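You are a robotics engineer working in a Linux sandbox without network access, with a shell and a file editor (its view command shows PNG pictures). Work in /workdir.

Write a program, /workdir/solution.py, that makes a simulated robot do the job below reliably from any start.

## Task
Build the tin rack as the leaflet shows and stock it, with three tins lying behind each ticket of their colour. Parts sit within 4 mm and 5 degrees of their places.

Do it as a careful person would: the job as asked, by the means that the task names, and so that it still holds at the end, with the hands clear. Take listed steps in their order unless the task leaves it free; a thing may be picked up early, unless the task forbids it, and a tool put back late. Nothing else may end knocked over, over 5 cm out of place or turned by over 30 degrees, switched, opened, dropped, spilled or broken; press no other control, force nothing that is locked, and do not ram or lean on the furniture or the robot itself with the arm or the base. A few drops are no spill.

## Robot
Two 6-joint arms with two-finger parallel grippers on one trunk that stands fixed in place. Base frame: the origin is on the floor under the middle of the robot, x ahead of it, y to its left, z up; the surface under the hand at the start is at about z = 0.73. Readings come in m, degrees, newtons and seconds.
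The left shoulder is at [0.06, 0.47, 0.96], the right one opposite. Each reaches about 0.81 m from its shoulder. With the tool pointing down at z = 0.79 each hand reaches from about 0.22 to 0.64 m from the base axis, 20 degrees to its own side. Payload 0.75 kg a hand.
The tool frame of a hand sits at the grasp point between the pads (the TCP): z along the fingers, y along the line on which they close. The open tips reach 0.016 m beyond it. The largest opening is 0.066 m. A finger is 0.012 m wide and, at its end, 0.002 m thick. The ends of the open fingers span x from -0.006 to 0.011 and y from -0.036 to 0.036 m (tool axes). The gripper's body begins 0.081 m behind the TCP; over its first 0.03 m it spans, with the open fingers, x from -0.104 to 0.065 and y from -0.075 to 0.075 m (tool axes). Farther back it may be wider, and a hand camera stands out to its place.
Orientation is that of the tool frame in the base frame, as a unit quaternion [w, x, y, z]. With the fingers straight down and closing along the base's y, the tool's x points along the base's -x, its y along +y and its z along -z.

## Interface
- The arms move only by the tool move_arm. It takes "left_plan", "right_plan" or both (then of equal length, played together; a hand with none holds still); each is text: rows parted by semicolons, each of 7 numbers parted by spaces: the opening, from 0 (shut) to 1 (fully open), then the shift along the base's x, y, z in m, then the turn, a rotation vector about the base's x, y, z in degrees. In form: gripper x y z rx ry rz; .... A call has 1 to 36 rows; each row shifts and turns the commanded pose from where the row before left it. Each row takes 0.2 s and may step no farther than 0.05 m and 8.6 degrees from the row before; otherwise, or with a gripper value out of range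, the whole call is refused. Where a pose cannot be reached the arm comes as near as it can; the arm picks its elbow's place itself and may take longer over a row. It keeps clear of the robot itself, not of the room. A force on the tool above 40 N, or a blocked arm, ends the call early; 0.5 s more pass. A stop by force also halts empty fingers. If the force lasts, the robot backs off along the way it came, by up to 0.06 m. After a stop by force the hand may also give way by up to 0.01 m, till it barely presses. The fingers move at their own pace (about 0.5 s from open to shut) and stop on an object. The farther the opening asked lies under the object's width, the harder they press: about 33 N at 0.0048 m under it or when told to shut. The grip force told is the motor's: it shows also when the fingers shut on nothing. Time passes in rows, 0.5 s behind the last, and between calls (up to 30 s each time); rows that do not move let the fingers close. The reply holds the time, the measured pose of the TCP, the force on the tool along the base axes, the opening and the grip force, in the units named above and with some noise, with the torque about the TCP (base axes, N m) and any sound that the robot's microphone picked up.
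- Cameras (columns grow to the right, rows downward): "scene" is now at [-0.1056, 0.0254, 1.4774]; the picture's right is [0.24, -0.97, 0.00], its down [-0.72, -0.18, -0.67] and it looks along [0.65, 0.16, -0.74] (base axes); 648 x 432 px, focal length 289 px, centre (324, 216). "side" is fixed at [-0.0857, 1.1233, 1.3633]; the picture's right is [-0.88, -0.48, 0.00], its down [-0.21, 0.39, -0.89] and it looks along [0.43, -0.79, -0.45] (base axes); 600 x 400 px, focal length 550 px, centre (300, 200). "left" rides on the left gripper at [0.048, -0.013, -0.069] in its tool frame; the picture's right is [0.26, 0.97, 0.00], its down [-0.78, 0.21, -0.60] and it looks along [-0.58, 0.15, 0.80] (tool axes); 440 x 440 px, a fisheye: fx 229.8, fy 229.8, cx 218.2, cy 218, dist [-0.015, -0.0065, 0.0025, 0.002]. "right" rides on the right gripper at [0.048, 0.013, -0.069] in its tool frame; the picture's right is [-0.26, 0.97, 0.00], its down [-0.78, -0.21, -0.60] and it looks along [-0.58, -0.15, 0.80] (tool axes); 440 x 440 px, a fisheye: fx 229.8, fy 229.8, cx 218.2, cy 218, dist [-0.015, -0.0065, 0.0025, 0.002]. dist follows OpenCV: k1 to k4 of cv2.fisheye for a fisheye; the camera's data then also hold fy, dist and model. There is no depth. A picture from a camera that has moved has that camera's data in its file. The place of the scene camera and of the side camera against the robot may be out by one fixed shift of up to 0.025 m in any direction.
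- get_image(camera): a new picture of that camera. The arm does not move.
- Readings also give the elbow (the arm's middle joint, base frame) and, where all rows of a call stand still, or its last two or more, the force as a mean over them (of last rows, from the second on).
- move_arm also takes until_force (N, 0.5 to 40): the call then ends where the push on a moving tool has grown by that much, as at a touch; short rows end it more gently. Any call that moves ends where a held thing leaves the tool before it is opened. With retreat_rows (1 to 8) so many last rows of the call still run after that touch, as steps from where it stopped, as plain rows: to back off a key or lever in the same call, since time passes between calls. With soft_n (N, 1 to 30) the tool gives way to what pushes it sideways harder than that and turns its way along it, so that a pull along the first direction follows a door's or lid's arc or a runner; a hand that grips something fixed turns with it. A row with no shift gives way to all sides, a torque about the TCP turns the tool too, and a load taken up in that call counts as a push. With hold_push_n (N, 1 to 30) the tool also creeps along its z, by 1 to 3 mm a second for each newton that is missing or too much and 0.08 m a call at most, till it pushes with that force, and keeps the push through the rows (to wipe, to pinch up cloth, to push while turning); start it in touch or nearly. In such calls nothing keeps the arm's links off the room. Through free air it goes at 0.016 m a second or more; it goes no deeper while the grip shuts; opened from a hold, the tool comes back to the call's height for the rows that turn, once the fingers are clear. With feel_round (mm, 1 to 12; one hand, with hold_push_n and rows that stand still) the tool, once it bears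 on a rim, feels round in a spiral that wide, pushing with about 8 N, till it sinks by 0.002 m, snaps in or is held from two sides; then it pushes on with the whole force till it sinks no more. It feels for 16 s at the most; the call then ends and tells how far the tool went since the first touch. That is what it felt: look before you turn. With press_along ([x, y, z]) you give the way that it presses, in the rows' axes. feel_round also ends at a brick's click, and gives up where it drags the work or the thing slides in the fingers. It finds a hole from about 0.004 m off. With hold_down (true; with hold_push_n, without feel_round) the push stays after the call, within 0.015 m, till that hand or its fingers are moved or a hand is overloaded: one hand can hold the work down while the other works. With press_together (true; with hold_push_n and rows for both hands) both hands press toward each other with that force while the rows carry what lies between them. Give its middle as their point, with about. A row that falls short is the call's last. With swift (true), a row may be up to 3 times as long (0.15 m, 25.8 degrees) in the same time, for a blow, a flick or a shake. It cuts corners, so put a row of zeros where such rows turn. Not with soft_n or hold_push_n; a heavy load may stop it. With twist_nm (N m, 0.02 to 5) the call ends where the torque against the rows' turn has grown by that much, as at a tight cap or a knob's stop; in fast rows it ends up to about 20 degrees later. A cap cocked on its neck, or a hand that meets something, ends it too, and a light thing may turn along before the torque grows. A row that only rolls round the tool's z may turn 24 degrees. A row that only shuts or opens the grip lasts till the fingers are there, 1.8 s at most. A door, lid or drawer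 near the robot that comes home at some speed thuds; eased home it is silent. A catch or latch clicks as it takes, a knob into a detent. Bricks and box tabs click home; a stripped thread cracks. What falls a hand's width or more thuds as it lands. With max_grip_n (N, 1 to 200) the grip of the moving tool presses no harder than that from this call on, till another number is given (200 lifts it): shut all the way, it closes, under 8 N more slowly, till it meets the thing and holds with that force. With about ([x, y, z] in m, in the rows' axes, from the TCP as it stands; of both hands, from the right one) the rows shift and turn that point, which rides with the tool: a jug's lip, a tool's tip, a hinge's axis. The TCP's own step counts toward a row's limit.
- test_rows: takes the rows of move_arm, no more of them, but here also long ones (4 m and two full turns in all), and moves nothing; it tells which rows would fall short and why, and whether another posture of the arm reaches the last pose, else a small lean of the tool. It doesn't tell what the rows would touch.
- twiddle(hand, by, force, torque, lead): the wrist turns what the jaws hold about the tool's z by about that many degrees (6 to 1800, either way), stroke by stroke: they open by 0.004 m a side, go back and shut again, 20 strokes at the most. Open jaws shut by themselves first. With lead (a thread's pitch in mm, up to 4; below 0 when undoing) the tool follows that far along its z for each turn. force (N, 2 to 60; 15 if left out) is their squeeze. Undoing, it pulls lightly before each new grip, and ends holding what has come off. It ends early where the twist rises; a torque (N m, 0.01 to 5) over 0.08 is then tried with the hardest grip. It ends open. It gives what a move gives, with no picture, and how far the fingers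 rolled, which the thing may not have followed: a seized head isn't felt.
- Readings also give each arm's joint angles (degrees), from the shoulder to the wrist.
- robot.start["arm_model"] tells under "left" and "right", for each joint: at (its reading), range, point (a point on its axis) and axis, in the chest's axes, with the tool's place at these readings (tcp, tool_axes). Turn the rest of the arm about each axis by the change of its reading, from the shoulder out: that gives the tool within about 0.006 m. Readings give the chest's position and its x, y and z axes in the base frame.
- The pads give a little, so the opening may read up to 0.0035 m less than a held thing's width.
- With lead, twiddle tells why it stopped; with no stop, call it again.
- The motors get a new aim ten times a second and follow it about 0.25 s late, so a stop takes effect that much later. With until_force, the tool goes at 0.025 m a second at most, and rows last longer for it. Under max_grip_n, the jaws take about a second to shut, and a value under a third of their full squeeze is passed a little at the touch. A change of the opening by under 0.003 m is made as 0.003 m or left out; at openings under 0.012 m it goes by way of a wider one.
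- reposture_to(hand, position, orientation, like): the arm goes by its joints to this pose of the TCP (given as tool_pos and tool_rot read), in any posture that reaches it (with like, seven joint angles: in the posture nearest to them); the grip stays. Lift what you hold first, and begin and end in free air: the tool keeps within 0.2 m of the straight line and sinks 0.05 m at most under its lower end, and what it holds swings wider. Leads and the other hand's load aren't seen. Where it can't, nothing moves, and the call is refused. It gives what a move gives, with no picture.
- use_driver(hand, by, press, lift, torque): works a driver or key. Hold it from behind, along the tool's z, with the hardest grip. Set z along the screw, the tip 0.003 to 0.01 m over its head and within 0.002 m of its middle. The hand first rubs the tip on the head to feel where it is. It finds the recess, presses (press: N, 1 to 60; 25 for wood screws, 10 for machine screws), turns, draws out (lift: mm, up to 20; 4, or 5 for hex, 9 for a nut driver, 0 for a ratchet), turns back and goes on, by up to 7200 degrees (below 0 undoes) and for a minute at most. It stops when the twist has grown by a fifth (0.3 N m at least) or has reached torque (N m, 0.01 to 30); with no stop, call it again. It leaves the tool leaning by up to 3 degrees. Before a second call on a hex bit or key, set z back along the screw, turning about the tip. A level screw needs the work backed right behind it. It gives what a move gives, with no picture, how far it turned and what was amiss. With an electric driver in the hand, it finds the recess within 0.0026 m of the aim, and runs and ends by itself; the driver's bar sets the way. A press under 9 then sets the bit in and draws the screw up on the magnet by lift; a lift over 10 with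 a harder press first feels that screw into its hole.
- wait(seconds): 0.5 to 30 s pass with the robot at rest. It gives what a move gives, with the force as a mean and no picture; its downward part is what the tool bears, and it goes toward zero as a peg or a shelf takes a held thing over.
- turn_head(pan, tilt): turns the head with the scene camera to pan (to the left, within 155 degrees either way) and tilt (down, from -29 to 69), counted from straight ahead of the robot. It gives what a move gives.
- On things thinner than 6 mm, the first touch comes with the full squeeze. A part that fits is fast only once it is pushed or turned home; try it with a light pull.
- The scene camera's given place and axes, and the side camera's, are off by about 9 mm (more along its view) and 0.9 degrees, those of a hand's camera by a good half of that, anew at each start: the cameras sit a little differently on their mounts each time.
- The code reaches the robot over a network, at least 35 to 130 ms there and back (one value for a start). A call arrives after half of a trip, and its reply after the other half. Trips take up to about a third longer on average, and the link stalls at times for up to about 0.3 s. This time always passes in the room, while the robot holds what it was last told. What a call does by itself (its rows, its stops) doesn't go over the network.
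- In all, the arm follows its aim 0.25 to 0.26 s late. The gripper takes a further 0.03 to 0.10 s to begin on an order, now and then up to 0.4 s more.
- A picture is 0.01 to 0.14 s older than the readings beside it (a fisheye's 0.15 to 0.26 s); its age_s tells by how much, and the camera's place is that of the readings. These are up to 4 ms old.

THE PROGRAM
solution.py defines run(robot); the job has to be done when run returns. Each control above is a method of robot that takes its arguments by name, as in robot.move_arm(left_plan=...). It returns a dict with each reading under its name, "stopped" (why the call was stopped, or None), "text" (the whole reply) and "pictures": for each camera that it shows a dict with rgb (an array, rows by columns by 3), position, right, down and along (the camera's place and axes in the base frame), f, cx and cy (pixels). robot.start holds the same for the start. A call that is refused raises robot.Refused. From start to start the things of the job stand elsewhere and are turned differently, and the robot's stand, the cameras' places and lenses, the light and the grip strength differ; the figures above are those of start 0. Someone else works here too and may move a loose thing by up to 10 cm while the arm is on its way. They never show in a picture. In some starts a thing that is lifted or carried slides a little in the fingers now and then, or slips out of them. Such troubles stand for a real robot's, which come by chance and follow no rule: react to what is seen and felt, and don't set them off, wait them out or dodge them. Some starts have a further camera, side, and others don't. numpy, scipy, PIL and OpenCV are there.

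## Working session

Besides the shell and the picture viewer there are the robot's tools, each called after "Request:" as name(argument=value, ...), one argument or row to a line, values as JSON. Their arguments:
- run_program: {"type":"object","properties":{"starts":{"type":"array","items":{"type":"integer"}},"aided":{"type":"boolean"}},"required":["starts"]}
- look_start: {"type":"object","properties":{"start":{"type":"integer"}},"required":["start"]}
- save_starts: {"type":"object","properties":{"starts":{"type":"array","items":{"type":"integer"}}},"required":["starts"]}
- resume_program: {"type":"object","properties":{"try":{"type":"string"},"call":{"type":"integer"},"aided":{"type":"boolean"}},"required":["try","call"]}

Start 0 reads:
t: 0.0
left_tool_pos: [0.3805, 0.1711, 0.9924]
left_tool_rot: [-0.008, 0.003, 1.0, 0.006]
left_contact_force: [-0.4, -0.7, 0.5]
left_ft_torque: [0.04, 0.01, 0.01]
left_finger_gap: 0.0659
left_finger_force: 0.1
left_joint angles: [43.0, 17.0, 0.0, 80.2, 0.1, 84.0, 42.6]
left_elbow: [0.166, 0.3709, 1.23]
right_tool_pos: [0.3252, -0.1365, 0.9887]
right_tool_rot: [-0.007, -0.003, 1.0, -0.008]
right_contact_force: [-0.1, 0.2, 1.3]
right_ft_torque: [-0.01, 0.02, 0.03]
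right_finger_gap: 0.0659
right_finger_force: 0.1
right_joint angles: [51.5, 14.8, 0.0, 84.2, 0.1, 82.3, 51.2]
right_elbow: [0.1429, -0.3649, 1.235]
chest position: [-0.0, 0.0001, 0.9601]
chest axes: [[1.0, -0.0002, 0.0], [0.0002, 1.0, 0.0], [0.0, 0.0, 1.0]]
head pan, tilt: [14.1, 47.7]
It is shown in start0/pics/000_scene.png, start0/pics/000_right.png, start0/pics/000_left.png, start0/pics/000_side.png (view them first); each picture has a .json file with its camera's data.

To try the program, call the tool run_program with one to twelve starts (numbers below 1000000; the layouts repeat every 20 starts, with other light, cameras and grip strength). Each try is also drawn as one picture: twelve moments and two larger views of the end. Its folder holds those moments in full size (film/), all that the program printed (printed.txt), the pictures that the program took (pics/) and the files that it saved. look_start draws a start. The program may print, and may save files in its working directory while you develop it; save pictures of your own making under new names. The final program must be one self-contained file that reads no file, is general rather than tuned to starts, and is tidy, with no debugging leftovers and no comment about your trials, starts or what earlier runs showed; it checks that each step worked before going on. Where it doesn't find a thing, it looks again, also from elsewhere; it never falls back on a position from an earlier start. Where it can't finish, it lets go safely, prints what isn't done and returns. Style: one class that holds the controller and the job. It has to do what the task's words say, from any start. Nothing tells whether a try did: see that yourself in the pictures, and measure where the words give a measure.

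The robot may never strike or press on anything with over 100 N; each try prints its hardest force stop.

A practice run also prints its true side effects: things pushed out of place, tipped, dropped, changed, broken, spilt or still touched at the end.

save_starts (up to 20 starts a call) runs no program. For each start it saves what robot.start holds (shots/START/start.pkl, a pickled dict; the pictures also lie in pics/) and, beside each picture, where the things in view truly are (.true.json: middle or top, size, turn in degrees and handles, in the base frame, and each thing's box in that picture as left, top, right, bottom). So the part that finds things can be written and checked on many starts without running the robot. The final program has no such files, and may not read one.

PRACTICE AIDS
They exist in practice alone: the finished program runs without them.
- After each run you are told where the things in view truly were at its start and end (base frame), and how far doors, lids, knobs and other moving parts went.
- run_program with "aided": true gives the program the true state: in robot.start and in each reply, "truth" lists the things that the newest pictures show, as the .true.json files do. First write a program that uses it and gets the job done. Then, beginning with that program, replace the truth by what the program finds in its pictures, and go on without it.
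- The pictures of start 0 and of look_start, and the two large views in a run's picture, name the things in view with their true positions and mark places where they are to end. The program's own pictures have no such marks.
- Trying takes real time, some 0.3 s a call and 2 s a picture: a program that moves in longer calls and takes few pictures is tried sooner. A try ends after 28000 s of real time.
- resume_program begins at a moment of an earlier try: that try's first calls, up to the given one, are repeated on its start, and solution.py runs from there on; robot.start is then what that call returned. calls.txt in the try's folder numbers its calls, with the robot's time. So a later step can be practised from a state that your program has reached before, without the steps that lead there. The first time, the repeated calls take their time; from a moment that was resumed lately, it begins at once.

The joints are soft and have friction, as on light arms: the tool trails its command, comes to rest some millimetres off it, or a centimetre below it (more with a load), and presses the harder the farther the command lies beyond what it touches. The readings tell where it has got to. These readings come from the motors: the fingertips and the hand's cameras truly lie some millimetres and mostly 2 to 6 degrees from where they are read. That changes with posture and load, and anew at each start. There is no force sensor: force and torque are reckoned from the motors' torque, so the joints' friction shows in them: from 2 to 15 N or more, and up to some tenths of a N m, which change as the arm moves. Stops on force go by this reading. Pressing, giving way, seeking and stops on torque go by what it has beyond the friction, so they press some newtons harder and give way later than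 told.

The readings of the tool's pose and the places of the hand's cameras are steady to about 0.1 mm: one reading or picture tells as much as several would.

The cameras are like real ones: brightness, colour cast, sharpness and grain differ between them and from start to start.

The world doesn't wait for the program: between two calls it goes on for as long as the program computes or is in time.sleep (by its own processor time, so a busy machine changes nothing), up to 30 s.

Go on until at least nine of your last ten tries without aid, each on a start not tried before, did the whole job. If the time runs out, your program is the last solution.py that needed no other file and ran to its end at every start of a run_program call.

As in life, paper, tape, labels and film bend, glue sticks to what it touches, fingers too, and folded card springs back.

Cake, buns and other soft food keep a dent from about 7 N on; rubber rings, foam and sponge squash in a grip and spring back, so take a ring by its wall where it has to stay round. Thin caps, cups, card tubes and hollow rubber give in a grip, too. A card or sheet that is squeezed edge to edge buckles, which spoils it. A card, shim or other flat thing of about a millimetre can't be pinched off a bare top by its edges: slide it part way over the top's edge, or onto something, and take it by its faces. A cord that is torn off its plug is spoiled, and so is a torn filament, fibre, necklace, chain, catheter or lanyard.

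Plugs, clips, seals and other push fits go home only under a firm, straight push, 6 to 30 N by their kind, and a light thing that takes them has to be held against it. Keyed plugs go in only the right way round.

```bash
cd /workdir; ls -laR . | head -60; cat start0/pics/*.json; nproc; python3 -c "import cv2, scipy, numpy; print(cv2.__version__, scipy.__version__, numpy.__version__)"
```

```text
.:
total 16
drwxr-xr-x  4 agent agent 4096 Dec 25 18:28 .
drwxr-xr-x 22 root  root  4096 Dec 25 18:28 ..
drwxr-xr-x  2 agent agent 4096 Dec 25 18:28 pics
drwxr-xr-x  3 agent agent 4096 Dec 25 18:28 start0

./pics:
total 8
drwxr-xr-x 2 agent agent 4096 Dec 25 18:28 .
drwxr-xr-x 4 agent agent 4096 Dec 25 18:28 ..

./start0:
total 12
drwxr-xr-x 3 agent agent 4096 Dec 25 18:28 .
drwxr-xr-x 4 agent agent 4096 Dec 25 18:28 ..
drwxr-xr-x 2 agent agent 4096 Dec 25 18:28 pics

./start0/pics:
total 1460
drwxr-xr-x 2 agent agent   4096 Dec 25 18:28 .
drwxr-xr-x 3 agent agent   4096 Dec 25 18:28 ..
-rw-r--r-- 1 agent agent    271 Jan  1  1970 000_left.json
-rw-r--r-- 1 agent agent 325179 Jan  1  1970 000_left.png
-rw-r--r-- 1 agent agent    275 Jan  1  1970 000_right.json
-rw-r--r-- 1 agent agent 302902 Jan  1  1970 000_right.png
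-rw-r--r-- 1 agent agent    197 Jan  1  1970 000_scene.json
-rw-r--r-- 1 agent agent 443051 Jan  1  1970 000_scene.png
-rw-r--r-- 1 agent agent    199 Jan  1  1970 000_side.json
-rw-r--r-- 1 agent agent 391544 Jan  1  1970 000_side.png
{"position": [0.333, 0.1569, 1.0632], "right": [-0.2508, 0.9679, 0.0174], "down": [0.7856, 0.193, 0.5879], "along": [0.5657, 0.1611, -0.8087], "f": 229.8, "cx": 218.2, "cy": 218.0, "fy": 229.8, "dist": [-0.015, -0.0065, 0.0025, 0.002], "model": "fisheye", "age_s": 0.204}{"position": [0.2772, -0.1228, 1.0589], "right": [0.2511, 0.9679, -0.0167], "down": [0.7843, -0.1933, 0.5895], "along": [0.5673, -0.1612, -0.8076], "f": 229.8, "cx": 218.2, "cy": 218.0, "fy": 229.8, "dist": [-0.015, -0.0065, 0.0025, 0.002], "model": "fisheye", "age_s": 0.19}{"position": [-0.1056, 0.0254, 1.4774], "right": [0.2429, -0.97, 0.0], "down": [-0.7172, -0.1796, -0.6733], "along": [0.6532, 0.1636, -0.7393], "f": 288.6, "cx": 324.0, "cy": 216.0, "age_s": 0.045}{"position": [-0.0857, 1.1233, 1.3633], "right": [-0.8779, -0.4788, 0.0], "down": [-0.2144, 0.3931, -0.8941], "along": [0.4281, -0.785, -0.4478], "f": 549.5, "cx": 300.0, "cy": 200.0, "age_s": 0.034}2
4.12.0 1.16.1 2.3.5
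```

View /workdir/start0/pics/000_scene.png

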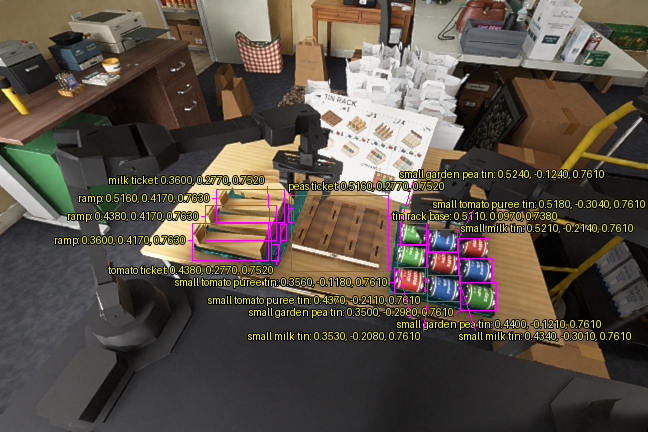

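View /workdir/start0/pics/000_right.png

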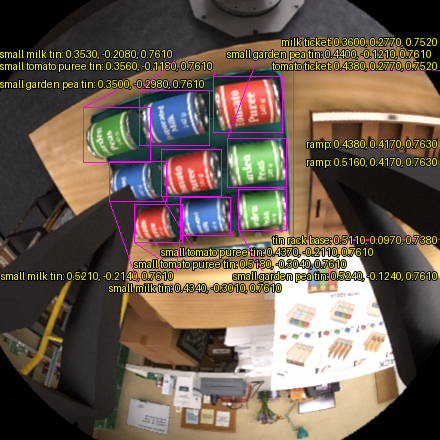

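View /workdir/start0/pics/000_left.png

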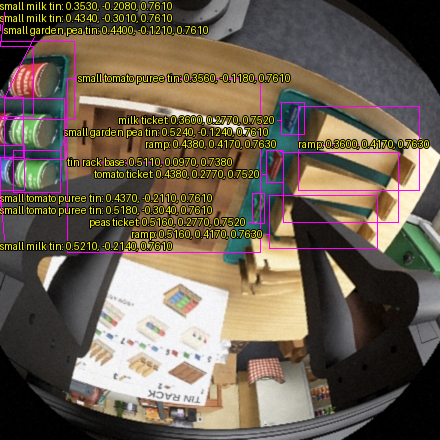

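View /workdir/start0/pics/000_side.png

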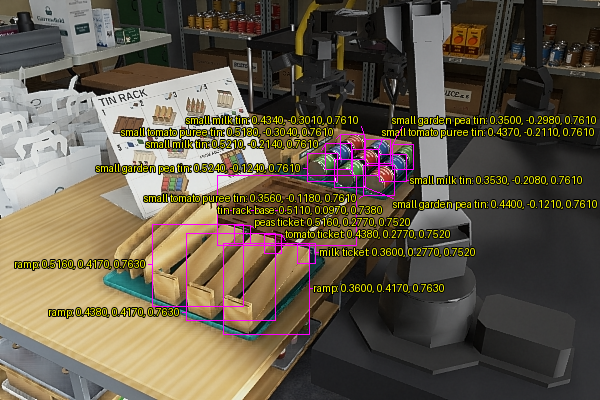

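Request:
save_starts(
  starts=[0,1,2,3,4,5,6,7,8,9,10,11,12,13,14,15,16,17,18,19],
)

```text
shots/0: start.pkl, pics/000_scene.true.json, pics/000_right.true.json, pics/000_left.true.json, pics/000_side.true.json
shots/1: start.pkl, pics/000_scene.true.json, pics/000_right.true.json, pics/000_left.true.json, pics/000_side.true.json
shots/2: start.pkl, pics/000_scene.true.json, pics/000_right.true.json, pics/000_left.true.json, pics/000_side.true.json
shots/3: start.pkl, pics/000_scene.true.json, pics/000_right.true.json, pics/000_left.true.json, pics/000_side.true.json
shots/4: start.pkl, pics/000_scene.true.json, pics/000_right.true.json, pics/000_left.true.json, pics/000_side.true.json
shots/5: start.pkl, pics/000_scene.true.json, pics/000_right.true.json, pics/000_left.true.json, pics/000_side.true.json
shots/6: start.pkl, pics/000_scene.true.json, pics/000_right.true.json, pics/000_left.true.json, pics/000_side.true.json
shots/7: start.pkl, pics/000_scene.true.json, pics/000_right.true.json, pics/000_left.true.json, pics/000_side.true.json
shots/8: start.pkl, pics/000_scene.true.json, pics/000_right.true.json, pics/000_left.true.json, pics/000_side.true.json
shots/9: start.pkl, pics/000_scene.true.json, pics/000_right.true.json, pics/000_left.true.json, pics/000_side.true.json
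shots/10: start.pkl, pics/000_scene.true.json, pics/000_right.true.json, pics/000_left.true.json, pics/000_side.true.json
shots/11: start.pkl, pics/000_scene.true.json, pics/000_right.true.json, pics/000_left.true.json, pics/000_side.true.json
shots/12: start.pkl, pics/000_scene.true.json, pics/000_right.true.json, pics/000_left.true.json, pics/000_side.true.json
shots/13: start.pkl, pics/000_scene.true.json, pics/000_right.true.json, pics/000_left.true.json, pics/000_side.true.json
shots/14: start.pkl, pics/000_scene.true.json, pics/000_right.true.json, pics/000_left.true.json, pics/000_side.true.json
shots/15: start.pkl, pics/000_scene.true.json, pics/000_right.true.json, pics/000_left.true.json, pics/000_side.true.json
shots/16: start.pkl, pics/000_scene.true.json, pics/000_right.true.json, pics/000_left.true.json, pics/000_side.true.json
shots/17: start.pkl, pics/000_scene.true.json, pics/000_right.true.json, pics/000_left.true.json, pics/000_side.true.json
shots/18: start.pkl, pics/000_scene.true.json, pics/000_right.true.json, pics/000_left.true.json, pics/000_side.true.json
shots/19: start.pkl, pics/000_scene.true.json, pics/000_right.true.json, pics/000_left.true.json, pics/000_side.true.json
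```

```bash
cd /workdir; ls -R shots/0; cat shots/0/pics/000_scene.true.json; echo; python3 -c "
import pickle
s=pickle.load(open('shots/0/start.pkl','rb'))
for k,v in s.items():
    if k=='pictures':
        for c,p in v.items():
            print(c,{a:(b.shape if hasattr(b,'shape') and a=='rgb' else b) for a,b in p.items()})
    else: print(k,':',v)
"
```

```text
shots/0:
pics
start.pkl

shots/0/pics:
000_left.json
000_left.png
000_left.true.json
000_right.json
000_right.png
000_right.true.json
000_scene.json
000_scene.png
000_scene.true.json
000_side.json
000_side.png
000_side.true.json
{"time_s": 0.0, "things": [{"name": "tin rack base", "centre": [0.511, 0.097, 0.738], "size": [0.27, 0.245, 0.016], "yaw": -92.0, "tilt": 0, "foot_top_z": [0.73, 0.746], "box": [291, 195, 388, 271]}, {"name": "ramp", "centre": [0.36, 0.417, 0.763], "size": [0.05, 0.215, 0.058], "yaw": 180.0, "tilt": 0, "foot_top_z": [0.734, 0.792], "box": [192, 223, 268, 260]}, {"name": "tomato ticket", "centre": [0.438, 0.277, 0.752], "size": [0.04, 0.002, 0.036], "yaw": 0.0, "tilt": 0, "foot_top_z": [0.734, 0.77], "box": [280, 224, 286, 240]}, {"name": "small tomato puree tin", "centre": [0.437, -0.211, 0.761], "size": [0.07, 0.054, 0.054], "yaw": -92.0, "tilt": 0, "foot_top_z": [0.734, 0.788], "box": [427, 251, 458, 275]}, {"name": "small tomato puree tin", "centre": [0.356, -0.118, 0.761], "size": [0.07, 0.054, 0.054], "yaw": -92.0, "tilt": 0, "foot_top_z": [0.734, 0.788], "box": [394, 267, 425, 293]}, {"name": "small tomato puree tin", "centre": [0.518, -0.304, 0.761], "size": [0.07, 0.054, 0.054], "yaw": -92.0, "tilt": 0, "foot_top_z": [0.734, 0.788], "box": [458, 238, 489, 258]}, {"name": "ramp", "centre": [0.438, 0.417, 0.763], "size": [0.05, 0.215, 0.058], "yaw": 180.0, "tilt": 0, "foot_top_z":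 [0.734, 0.792], "box": [205, 205, 276, 240]}, {"name": "peas ticket", "centre": [0.516, 0.277, 0.752], "size": [0.04, 0.002, 0.036], "yaw": 0.0, "tilt": 0, "foot_top_z": [0.734, 0.77], "box": [288, 208, 293, 222]}, {"name": "small garden pea tin", "centre": [0.35, -0.298, 0.761], "size": [0.07, 0.054, 0.054], "yaw": -92.0, "tilt": 0, "foot_top_z": [0.734, 0.788], "box": [460, 282, 496, 310]}, {"name": "small garden pea tin", "centre": [0.524, -0.124, 0.761], "size": [0.07, 0.054, 0.054], "yaw": -92.0, "tilt": 0, "foot_top_z": [0.734, 0.788], "box": [400, 223, 426, 245]}, {"name": "small garden pea tin", "centre": [0.44, -0.121, 0.761], "size": [0.07, 0.054, 0.054], "yaw": -92.0, "tilt": 0, "foot_top_z": [0.734, 0.788], "box": [397, 244, 426, 267]}, {"name": "ramp", "centre": [0.516, 0.417, 0.763], "size": [0.05, 0.215, 0.058], "yaw": 180.0, "tilt": 0, "foot_top_z": [0.734, 0.792], "box": [216, 189, 284, 222]}, {"name": "milk ticket", "centre": [0.36, 0.277, 0.752], "size": [0.04, 0.002, 0.036], "yaw": 0.0, "tilt": 0, "foot_top_z": [0.734, 0.77], "box": [271, 244, 278, 260]}, {"name": "small milk tin", "centre": [0.521, -0.214, 0.761], "size": [0.07, 0.054, 0.054], "yaw": -92.0, "tilt": 0, "foot_top_z": [0.734, 0.788], "box": [428, 229, 457, 252]}, {"name": "small milk tin", "centre": [0.434, -0.301, 0.761], "size": [0.07, 0.054, 0.054], "yaw": -92.0, "tilt": 0, "foot_top_z": [0.734, 0.788], "box": [459, 258, 492, 282]}, {"name": "small milk tin", "centre": [0.353, -0.208, 0.761], "size": [0.07, 0.054, 0.054], "yaw": -92.0, "tilt": 0, "foot_top_z": [0.734, 0.788], "box": [427, 275, 460, 301]}]}
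stopped : None
text : t: 0.0
left_tool_pos: [0.3805, 0.1711, 0.9924]
left_tool_rot: [-0.008, 0.003, 1.0, 0.006]
left_contact_force: [-0.4, -0.7, 0.5]
left_ft_torque: [0.04, 0.01, 0.01]
left_finger_gap: 0.0659
left_finger_force: 0.1
left_joint angles: [43.0, 17.0, 0.0, 80.2, 0.1, 84.0, 42.6]
left_elbow: [0.166, 0.3709, 1.23]
right_tool_pos: [0.3252, -0.1365, 0.9887]
right_tool_rot: [-0.007, -0.003, 1.0, -0.008]
right_contact_force: [-0.1, 0.2, 1.3]
right_ft_torque: [-0.01, 0.02, 0.03]
right_finger_gap: 0.0659
right_finger_force: 0.1
right_joint angles: [51.5, 14.8, 0.0, 84.2, 0.1, 82.3, 51.2]
right_elbow: [0.1429, -0.3649, 1.235]
chest position: [-0.0, 0.0001, 0.9601]
chest axes: [[1.0, -0.0002, 0.0], [0.0002, 1.0, 0.0], [0.0, 0.0, 1.0]]
head pan, tilt: [14.1, 47.7]
t : 0.0
left_tool_pos : [0.3805, 0.1711, 0.9924]
left_tool_rot : [-0.008, 0.003, 1.0, 0.006]
left_contact_force : [-0.4, -0.7, 0.5]
left_ft_torque : [0.04, 0.01, 0.01]
left_finger_gap : 0.0659
left_finger_force : 0.1
left_joint angles : [43.0, 17.0, 0.0, 80.2, 0.1, 84.0, 42.6]
left_elbow : [0.166, 0.3709, 1.23]
right_tool_pos : [0.3252, -0.1365, 0.9887]
right_tool_rot : [-0.007, -0.003, 1.0, -0.008]
right_contact_force : [-0.1, 0.2, 1.3]
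right_ft_torque : [-0.01, 0.02, 0.03]
right_finger_gap : 0.0659
right_finger_force : 0.1
right_joint angles : [51.5, 14.8, 0.0, 84.2, 0.1, 82.3, 51.2]
right_elbow : [0.1429, -0.3649, 1.235]
chest position : [-0.0, 0.0001, 0.9601]
chest axes : [[1.0, -0.0002, 0.0], [0.0002, 1.0, 0.0], [0.0, 0.0, 1.0]]
head pan, tilt : [14.1, 47.7]
scene {'position': array([-0.1056,  0.0254,  1.4774]), 'right': array([ 0.2429, -0.97  ,  0.    ]), 'down': array([-0.7172, -0.1796, -0.6733]), 'along': array([ 0.6532,  0.1636, -0.7393]), 'f': 288.6, 'cx': 324.0, 'cy': 216.0, 'age_s': 0.045, 'rgb': (432, 648, 3)}
right {'position': array([ 0.2772, -0.1228,  1.0589]), 'right': array([ 0.2511,  0.9679, -0.0167]), 'down': array([ 0.7843, -0.1933,  0.5895]), 'along': array([ 0.5673, -0.1612, -0.8076]), 'f': 229.8, 'cx': 218.2, 'cy': 218.0, 'fy': 229.8, 'dist': array([-0.015 , -0.0065,  0.0025,  0.002 ]), 'model': 'fisheye', 'age_s': 0.19, 'rgb': (440, 440, 3)}
left {'position': array([0.333 , 0.1569, 1.0632]), 'right': array([-0.2508,  0.9679,  0.0174]), 'down': array([0.7856, 0.193 , 0.5879]), 'along': array([ 0.5657,  0.1611, -0.8087]), 'f': 229.8, 'cx': 218.2, 'cy': 218.0, 'fy': 229.8, 'dist': array([-0.015 , -0.0065,  0.0025,  0.002 ]), 'model': 'fisheye', 'age_s': 0.204, 'rgb': (440, 440, 3)}
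side {'position': array([-0.0857,  1.1233,  1.3633]), 'right': array([-0.8779, -0.4788,  0.    ]), 'down': array([-0.2144,  0.3931, -0.8941]), 'along': array([ 0.4281, -0.785 , -0.4478]), 'f': 549.5, 'cx': 300.0, 'cy': 200.0, 'age_s': 0.034, 'rgb': (400, 600, 3)}
arm_model : {'left': {'at': [42.95, 16.98, 0.0, 80.16, 0.12, 84.03, 42.6], 'range': [[-175.0, 175.0], [-104.0, 70.0], [0.0, 0.0], [2.0, 178.0], [-175.0, 175.0], [-105.0, 126.0], [-175.0, 175.0]], 'point': [[0.06, 0.47, -0.048], [0.06, 0.47, 0.0], [0.06, 0.47, 0.0], [0.1658, 0.3715, 0.2695], [0.3111, 0.2363, 0.2447], [0.3837, 0.1687, 0.2322], [0.382, 0.17, 0.1275]], 'axis': [[0.0, 0.0, -1.0], [0.6814, 0.7319, 0.0], [0.0, 0.0, 0.0], [0.6814, 0.7319, 0.0], [-0.7263, 0.6761, 0.1244], [0.6812, 0.7321, -0.002], [0.0164, -0.0125, 0.9998]], 'slides': [False, False, False, False, False, False, False], 'tcp': [0.3805, 0.1712, 0.0325], 'tool_axes': [[-0.9999, 0.005, 0.0157], [0.0052, 0.9999, 0.0124], [-0.0156, 0.0125, -0.9998]]}, 'right': {'at': [51.48, 14.76, 0.0, 84.16, 0.07, 82.3, 51.15], 'range': [[-175.0, 175.0], [-104.0, 70.0], [0.0, 0.0], [2.0, 178.0], [-175.0, 175.0], [-105.0, 126.0], [-175.0, 175.0]], 'point': [[0.06, -0.47, -0.0481], [0.06, -0.47, 0.0], [0.06, -0.47, 0.0], [0.1435, -0.3652, 0.2749], [0.2665, -0.2106, 0.2439], [0.328, -0.1333, 0.2284], [0.3265, -0.1349, 0.1237]], 'axis': [[0.0, 0.0, 1.0], [-0.7824, 0.6228, 0.0], [0.0, 0.0, 0.0], [-0.7824, 0.6228, 0.0], [0.6153, 0.7729, -0.155], [-0.7823, 0.623, 0.0013], [-0.0142, -0.0158, -0.9998]], 'slides': [False, False, False, False, False, False, False], 'tcp': [0.3253, -0.1364, 0.0287], 'tool_axes': [[-0.9999, -0.0046, 0.0135], [-0.0048, 0.9999, -0.0157], [-0.0134, -0.0158, -0.9998]]}}
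```

```bash
cd /workdir; mkdir -p v; cat > tools.py <<'EOF'
import cv2, numpy as np, json, pickle
def crop(path, box, scale, out):
    im=cv2.imread(path)
    l,t,r,b=box
    c=cv2.resize(im[t:b,l:r],None,fx=scale,fy=scale,interpolation=cv2.INTER_CUBIC)
    cv2.imwrite(out,c)
def sheet(paths,cols,out,scale=1.0,labels=None):
    ims=[cv2.imread(p) if isinstance(p,str) else p for p in paths]
    ims=[cv2.resize(i,None,fx=scale,fy=scale,interpolation=cv2.INTER_CUBIC if scale>1 else cv2.INTER_AREA) for i in ims]
    h=max(i.shape[0] for i in ims); w=max(i.shape[1] for i in ims)
    rows=(len(ims)+cols-1)//cols
    S=np.zeros((rows*h,cols*w,3),np.uint8)
    for k,i in enumerate(ims):
        S[(k//cols)*h:(k//cols)*h+i.shape[0],(k%cols)*w:(k%cols)*w+i.shape[1]]=i
        if labels: cv2.putText(S,str(labels[k]),((k%cols)*w+4,(k//cols)*h+16),cv2.FONT_HERSHEY_SIMPLEX,0.55,(0,255,255),2)
    cv2.imwrite(out,S)
EOF
python3 -c "
from tools import *
crop('shots/0/pics/000_scene.png',(130,80,570,350),3.5,'v/a.png')
crop('shots/0/pics/000_side.png',(60,60,440,360),3.5,'v/b.png')
"
for i in $(seq 0 19); do python3 - <<EOF
import json,pickle
s=pickle.load(open('shots/$i/start.pkl','rb'))
T={}
for c in ['scene','left','right','side']:
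    try:
        for t in json.load(open('shots/$i/pics/000_%s.true.json'%c))['things']:
            T[(t['name'],tuple(t['centre']))]=t
    except Exception as e: pass
print($i, list(s['pictures'].keys()), s['head pan, tilt'], s['left_tool_pos'], s['right_tool_pos'])
for k,t in sorted(T.items()):
    if 'tin' in t['name'] and 'rack' not in t['name']: continue
    print('    ',t['name'],t['centre'],t['size'],t['yaw'],t['tilt'])
EOF
done | head -70
```

```text
0 ['scene', 'right', 'left', 'side'] [14.1, 47.7] [0.3805, 0.1711, 0.9924] [0.3252, -0.1365, 0.9887]
     milk ticket [0.36, 0.277, 0.752] [0.04, 0.002, 0.036] 0.0 0
     peas ticket [0.516, 0.277, 0.752] [0.04, 0.002, 0.036] 0.0 0
     ramp [0.36, 0.417, 0.763] [0.05, 0.215, 0.058] 180.0 0
     ramp [0.438, 0.417, 0.763] [0.05, 0.215, 0.058] 180.0 0
     ramp [0.516, 0.417, 0.763] [0.05, 0.215, 0.058] 180.0 0
     tin rack base [0.511, 0.097, 0.738] [0.27, 0.245, 0.016] -92.0 0
     tomato ticket [0.438, 0.277, 0.752] [0.04, 0.002, 0.036] 0.0 0
1 ['scene', 'right', 'left', 'side'] [6.7, 44.3] [0.3396, 0.0981, 0.9953] [0.3212, -0.1465, 1.0356]
     milk ticket [0.31, 0.227, 0.752] [0.04, 0.002, 0.036] 0.0 0
     peas ticket [0.466, 0.227, 0.752] [0.04, 0.002, 0.036] 0.0 0
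     ramp [0.31, 0.367, 0.763] [0.05, 0.215, 0.058] 180.0 0
     ramp [0.388, 0.367, 0.763] [0.05, 0.215, 0.058] 180.0 0
     ramp [0.466, 0.367, 0.763] [0.05, 0.215, 0.058] 180.0 0
     tin rack base [0.437, 0.041, 0.738] [0.27, 0.245, 0.016] -86.0 0
     tomato ticket [0.388, 0.227, 0.752] [0.04, 0.002, 0.036] 0.0 0
2 ['scene', 'right', 'left', 'side'] [12.9, 54.5] [0.3754, 0.2773, 1.0207] [0.3377, -0.0985, 0.9757]
     milk ticket [0.36, 0.327, 0.752] [0.04, 0.002, 0.036] 0.0 0
     peas ticket [0.516, 0.327, 0.752] [0.04, 0.002, 0.036] 0.0 0
     ramp [0.36, 0.467, 0.763] [0.05, 0.215, 0.058] 180.0 0
     ramp [0.438, 0.467, 0.763] [0.05, 0.215, 0.058] 180.0 0
     ramp [0.516, 0.467, 0.763] [0.05, 0.215, 0.058] 180.0 0
     tin rack base [0.544, 0.149, 0.738] [0.27, 0.245, 0.016] -90.0 0
     tomato ticket [0.438, 0.327, 0.752] [0.04, 0.002, 0.036] 0.0 0
3 ['scene', 'right', 'left', 'side'] [12.3, 52.2] [0.3301, 0.1262, 0.9876] [0.4292, -0.2293, 0.9761]
     milk ticket [0.31, 0.227, 0.752] [0.04, 0.002, 0.036] 0.0 0
     peas ticket [0.466, 0.227, 0.752] [0.04, 0.002, 0.036] 0.0 0
     ramp [0.31, 0.367, 0.763] [0.05, 0.215, 0.058] 180.0 0
     ramp [0.388, 0.367, 0.763] [0.05, 0.215, 0.058] 180.0 0
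     ramp [0.466, 0.367, 0.763] [0.05, 0.215, 0.058] 180.0 0
     tin rack base [0.482, 0.048, 0.738] [0.27, 0.245, 0.016] -92.0 0
     tomato ticket [0.388, 0.227, 0.752] [0.04, 0.002, 0.036] 0.0 0
4 ['scene', 'right', 'left', 'side'] [-4.4, 50.5] [0.3335, 0.1156, 1.0108] [0.3882, -0.1509, 0.9788]
     milk ticket [0.36, 0.227, 0.752] [0.04, 0.002, 0.036] 0.0 0
     peas ticket [0.516, 0.227, 0.752] [0.04, 0.002, 0.036] 0.0 0
     ramp [0.36, 0.367, 0.763] [0.05, 0.215, 0.058] 180.0 0
     ramp [0.438, 0.367, 0.763] [0.05, 0.215, 0.058] 180.0 0
     ramp [0.516, 0.367, 0.763] [0.05, 0.215, 0.058] 180.0 0
     tin rack base [0.501, 0.048, 0.738] [0.27, 0.245, 0.016] -92.0 0
     tomato ticket [0.438, 0.227, 0.752] [0.04, 0.002, 0.036] 0.0 0
5 ['scene', 'right', 'left', 'side'] [-3.4, 46.2] [0.3418, 0.0872, 1.0218] [0.3687, -0.1961, 1.0208]
     milk ticket [0.31, 0.227, 0.752] [0.04, 0.002, 0.036] 0.0 0
     peas ticket [0.466, 0.227, 0.752] [0.04, 0.002, 0.036] 0.0 0
     ramp [0.31, 0.367, 0.763] [0.05, 0.215, 0.058] 180.0 0
     ramp [0.388, 0.367, 0.763] [0.05, 0.215, 0.058] 180.0 0
     ramp [0.466, 0.367, 0.763] [0.05, 0.215, 0.058] 180.0 0
     tin rack base [0.452, 0.027, 0.738] [0.27, 0.245, 0.016] -96.0 0
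     tomato ticket [0.388, 0.227, 0.752] [0.04, 0.002, 0.036] 0.0 0
6 ['scene', 'right', 'left', 'side'] [-11.4, 59.0] [0.2823, 0.061, 1.0526] [0.3874, -0.3787, 1.0048]
     milk ticket [0.31, 0.127, 0.752] [0.04, 0.002, 0.036] 0.0 0
     peas ticket [0.466, 0.127, 0.752] [0.04, 0.002, 0.036] 0.0 0
     ramp [0.31, 0.267, 0.763] [0.05, 0.215, 0.058] 180.0 0
     ramp [0.388, 0.267, 0.763] [0.05, 0.215, 0.058] 180.0 0
     ramp [0.466, 0.267, 0.763] [0.05, 0.215, 0.058] 180.0 0
     tin rack base [0.466, -0.054, 0.738] [0.27, 0.245, 0.016] -92.0 0
     tomato ticket [0.388, 0.127, 0.752] [0.04, 0.002, 0.036] 0.0 0
7 ['scene', 'right', 'left', 'side'] [-0.5, 43.3] [0.347, 0.0622, 1.0066] [0.3154, -0.1588, 1.0294]
     milk ticket [0.41, 0.177, 0.752] [0.04, 0.002, 0.036] 0.0 0
     peas ticket [0.566, 0.177, 0.752] [0.04, 0.002, 0.036] 0.0 0
     ramp [0.41, 0.317, 0.763] [0.05, 0.215, 0.058] 180.0 0
     ramp [0.488, 0.317, 0.763] [0.05, 0.215, 0.058] 180.0 0
     ramp [0.566, 0.317, 0.763] [0.05, 0.215, 0.058] 180.0 0
     tin rack base [0.56, -0.002, 0.738] [0.27, 0.245, 0.016] -91.0 0
     tomato ticket [0.488, 0.177, 0.752] [0.04, 0.002, 0.036] 0.0 0
8 ['scene', 'right', 'left', 'side'] [3.1, 44.9] [0.3244, 0.1407, 1.0206] [0.3837, -0.1627, 0.9808]
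     milk ticket [0.31, 0.227, 0.752] [0.04, 0.002, 0.036] 0.0 0
     peas ticket [0.466, 0.227, 0.752] [0.04, 0.002, 0.036] 0.0 0
     ramp [0.31, 0.367, 0.763] [0.05, 0.215, 0.058] 180.0 0
     ramp [0.388, 0.367, 0.763] [0.05, 0.215, 0.058] 180.0 0
     ramp [0.466, 0.367, 0.763] [0.05, 0.215, 0.058] 180.0 0Exception ignored on flushing sys.stdout:
BrokenPipeError: [Errno 32] Broken pipe
Exception ignored on flushing sys.stdout:
BrokenPipeError: [Errno 32] Broken pipe
Exception ignored on flushing sys.stdout:
BrokenPipeError: [Errno 32] Broken pipe
Exception ignored on flushing sys.stdout:
BrokenPipeError: [Errno 32] Broken pipe
Exception ignored on flushing sys.stdout:
BrokenPipeError: [Errno 32] Broken pipe
Exception ignored on flushing sys.stdout:
BrokenPipeError: [Errno 32] Broken pipe
Exception ignored on flushing sys.stdout:
BrokenPipeError: [Errno 32] Broken pipe
Exception ignored on flushing sys.stdout:
BrokenPipeError: [Errno 32] Broken pipe
Exception ignored on flushing sys.stdout:
BrokenPipeError: [Errno 32] Broken pipe
Exception ignored on flushing sys.stdout:
BrokenPipeError: [Errno 32] Broken pipe
Exception ignored on flushing sys.stdout:
BrokenPipeError: [Errno 32] Broken pipe
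```

View /workdir/v/a.png

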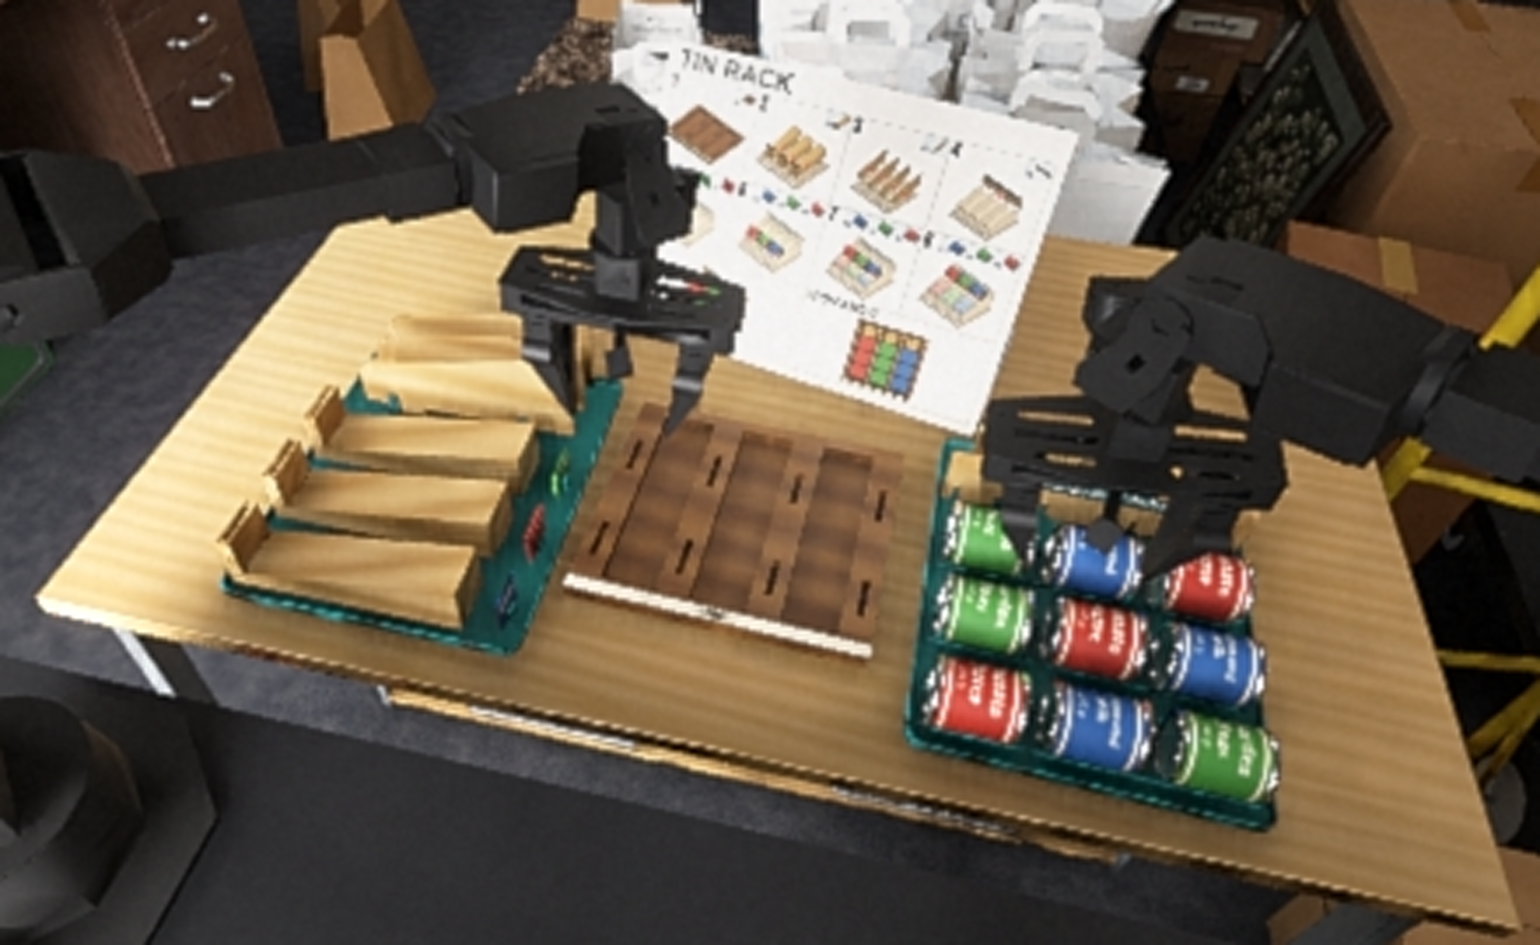

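View /workdir/v/b.png

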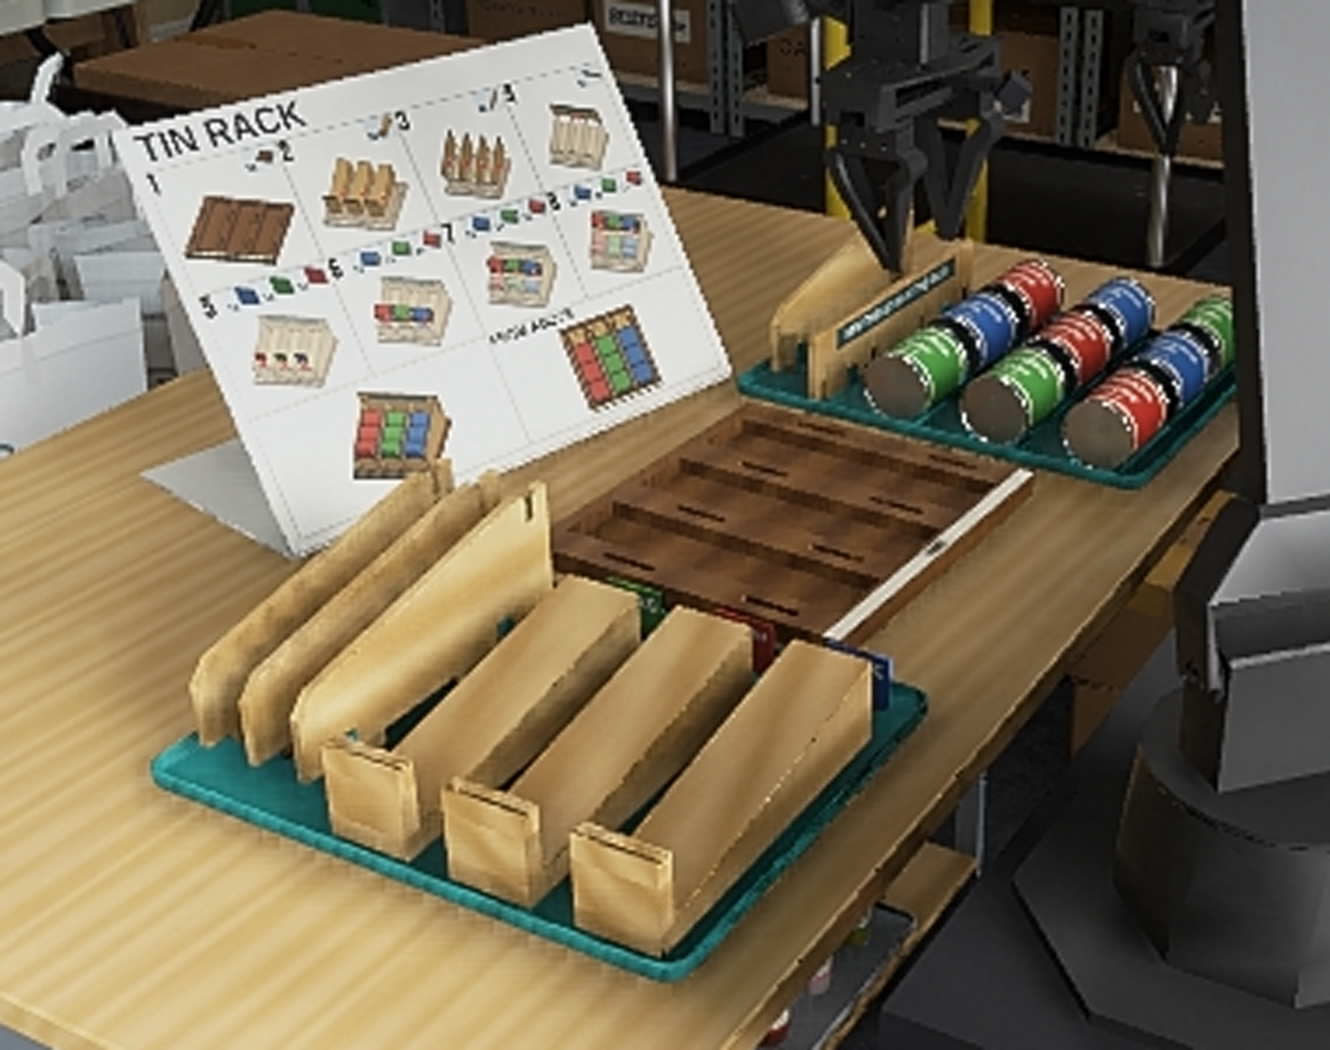

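```bash
cd /workdir; cat > truth.py <<'EOF'
import json,pickle
def load(i):
    s=pickle.load(open(f'shots/{i}/start.pkl','rb'))
    T={}
    for c in ['scene','left','right','side']:
        try:
            for t in json.load(open(f'shots/{i}/pics/000_{c}.true.json'))['things']:
                T[(t['name'],tuple(t['centre']))]=t
        except Exception as e: pass
    return s,[T[k] for k in sorted(T)]
EOF
python3 -c "
from truth import *
names=set()
for i in range(20):
    s,T=load(i)
    for t in T: names.add((t['name'],tuple(t['size'])))
    b=[t for t in T if t['name']=='tin rack base'][0]
    r=[t for t in T if t['name']=='ramp']
    tins=[t for t in T if t['name'].startswith('small')]
    import numpy as np
    print(i,list(s['pictures']),'base',b['centre'],b['yaw'],'ramp0',r[0]['centre'],r[0]['yaw'],'tins',np.mean([t['centre'] for t in tins],0).round(3),tins[0]['yaw'],len(T), [ (t['name'][:4],t['centre'][0]) for t in T if 'ticket' in t['name']])
print(names)
"
python3 -c "
from tools import *
sheet([f'shots/{i}/pics/000_scene.png' for i in range(9)],3,'v/a.png',1.0,list(range(9)))
sheet([f'shots/{i}/pics/000_scene.png' for i in range(9,20)],3,'v/b.png',1.0,list(range(9,20)))
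"
```

```text
0 ['scene', 'right', 'left', 'side'] base [0.511, 0.097, 0.738] -92.0 ramp0 [0.36, 0.417, 0.763] 180.0 tins [ 0.437 -0.211  0.761] -92.0 16 [('milk', 0.36), ('peas', 0.516), ('toma', 0.438)]
1 ['scene', 'right', 'left', 'side'] base [0.437, 0.041, 0.738] -86.0 ramp0 [0.31, 0.367, 0.763] 180.0 tins [ 0.386 -0.292  0.761] -92.0 16 [('milk', 0.31), ('peas', 0.466), ('toma', 0.388)]
2 ['scene', 'right', 'left', 'side'] base [0.544, 0.149, 0.738] -90.0 ramp0 [0.36, 0.467, 0.763] 180.0 tins [ 0.438 -0.16   0.761] -92.0 16 [('milk', 0.36), ('peas', 0.516), ('toma', 0.438)]
3 ['scene', 'right', 'left', 'side'] base [0.482, 0.048, 0.738] -92.0 ramp0 [0.31, 0.367, 0.763] 180.0 tins [ 0.385 -0.261  0.761] -90.0 16 [('milk', 0.31), ('peas', 0.466), ('toma', 0.388)]
4 ['scene', 'right', 'left', 'side'] base [0.501, 0.048, 0.738] -92.0 ramp0 [0.36, 0.367, 0.763] 180.0 tins [ 0.426 -0.253  0.761] -91.0 16 [('milk', 0.36), ('peas', 0.516), ('toma', 0.438)]
5 ['scene', 'right', 'left', 'side'] base [0.452, 0.027, 0.738] -96.0 ramp0 [0.31, 0.367, 0.763] 180.0 tins [ 0.387 -0.289  0.761] -93.0 16 [('milk', 0.31), ('peas', 0.466), ('toma', 0.388)]
6 ['scene', 'right', 'left', 'side'] base [0.466, -0.054, 0.738] -92.0 ramp0 [0.31, 0.267, 0.763] 180.0 tins [ 0.39  -0.367  0.761] -91.0 16 [('milk', 0.31), ('peas', 0.466), ('toma', 0.388)]
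7 ['scene', 'right', 'left', 'side'] base [0.56, -0.002, 0.738] -91.0 ramp0 [0.41, 0.317, 0.763] 180.0 tins [ 0.49  -0.312  0.761] -91.0 16 [('milk', 0.41), ('peas', 0.566), ('toma', 0.488)]
8 ['scene', 'right', 'left', 'side'] base [0.489, 0.031, 0.738] -89.0 ramp0 [0.31, 0.367, 0.763] 180.0 tins [ 0.388 -0.271  0.761] -88.0 16 [('milk', 0.31), ('peas', 0.466), ('toma', 0.388)]
9 ['scene', 'right', 'left', 'side'] base [0.525, 0.09, 0.738] -90.0 ramp0 [0.36, 0.417, 0.763] 180.0 tins [ 0.429 -0.213  0.761] -94.0 16 [('milk', 0.36), ('peas', 0.516), ('toma', 0.438)]
10 ['scene', 'right', 'left', 'side'] base [0.448, 0.032, 0.738] -96.0 ramp0 [0.31, 0.367, 0.763] 180.0 tins [ 0.377 -0.277  0.761] -90.0 16 [('milk', 0.31), ('peas', 0.466), ('toma', 0.388)]
11 ['scene', 'right', 'left', 'side'] base [0.512, 0.143, 0.738] -90.0 ramp0 [0.36, 0.467, 0.763] 180.0 tins [ 0.427 -0.172  0.761] -92.0 16 [('milk', 0.36), ('peas', 0.516), ('toma', 0.438)]
12 ['scene', 'right', 'left', 'side'] base [0.514, 0.147, 0.738] -88.0 ramp0 [0.36, 0.467, 0.763] 180.0 tins [ 0.435 -0.167  0.761] -87.0 16 [('milk', 0.36), ('peas', 0.516), ('toma', 0.438)]
13 ['scene', 'right', 'left', 'side'] base [0.477, 0.014, 0.738] -92.0 ramp0 [0.31, 0.367, 0.763] 180.0 tins [ 0.387 -0.295  0.761] -91.0 16 [('milk', 0.31), ('peas', 0.466), ('toma', 0.388)]
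14 ['scene', 'right', 'left', 'side'] base [0.483, 0.04, 0.738] -86.0 ramp0 [0.31, 0.367, 0.763] 180.0 tins [ 0.387 -0.271  0.761] -88.0 16 [('milk', 0.31), ('peas', 0.466), ('toma', 0.388)]
15 ['scene', 'right', 'left', 'side'] base [0.526, 0.031, 0.738] -91.0 ramp0 [0.36, 0.367, 0.763] 180.0 tins [ 0.429 -0.271  0.761] -92.0 16 [('milk', 0.36), ('peas', 0.516), ('toma', 0.438)]
16 ['scene', 'right', 'left', 'side'] base [0.537, 0.101, 0.738] -90.0 ramp0 [0.36, 0.417, 0.763] 180.0 tins [ 0.444 -0.215  0.761] -90.0 16 [('milk', 0.36), ('peas', 0.516), ('toma', 0.438)]
17 ['scene', 'right', 'left', 'side'] base [0.488, 0.032, 0.738] -90.0 ramp0 [0.31, 0.367, 0.763] 180.0 tins [ 0.385 -0.288  0.761] -91.0 16 [('milk', 0.31), ('peas', 0.466), ('toma', 0.388)]
18 ['scene', 'right', 'left', 'side'] base [0.435, 0.039, 0.738] -91.0 ramp0 [0.31, 0.367, 0.763] 180.0 tins [ 0.393 -0.28   0.761] -90.0 16 [('milk', 0.31), ('peas', 0.466), ('toma', 0.388)]
19 ['scene', 'right', 'left', 'side'] base [0.447, 0.04, 0.738] -92.0 ramp0 [0.31, 0.367, 0.763] 180.0 tins [ 0.379 -0.265  0.761] -92.0 16 [('milk', 0.31), ('peas', 0.466), ('toma', 0.388)]
{('peas ticket', (0.04, 0.002, 0.036)), ('milk ticket', (0.04, 0.002, 0.036)), ('small milk tin', (0.07, 0.054, 0.054)), ('tin rack base', (0.27, 0.245, 0.016)), ('small tomato puree tin', (0.07, 0.054, 0.054)), ('small garden pea tin', (0.07, 0.054, 0.054)), ('tomato ticket', (0.04, 0.002, 0.036)), ('ramp', (0.05, 0.215, 0.058))}
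```

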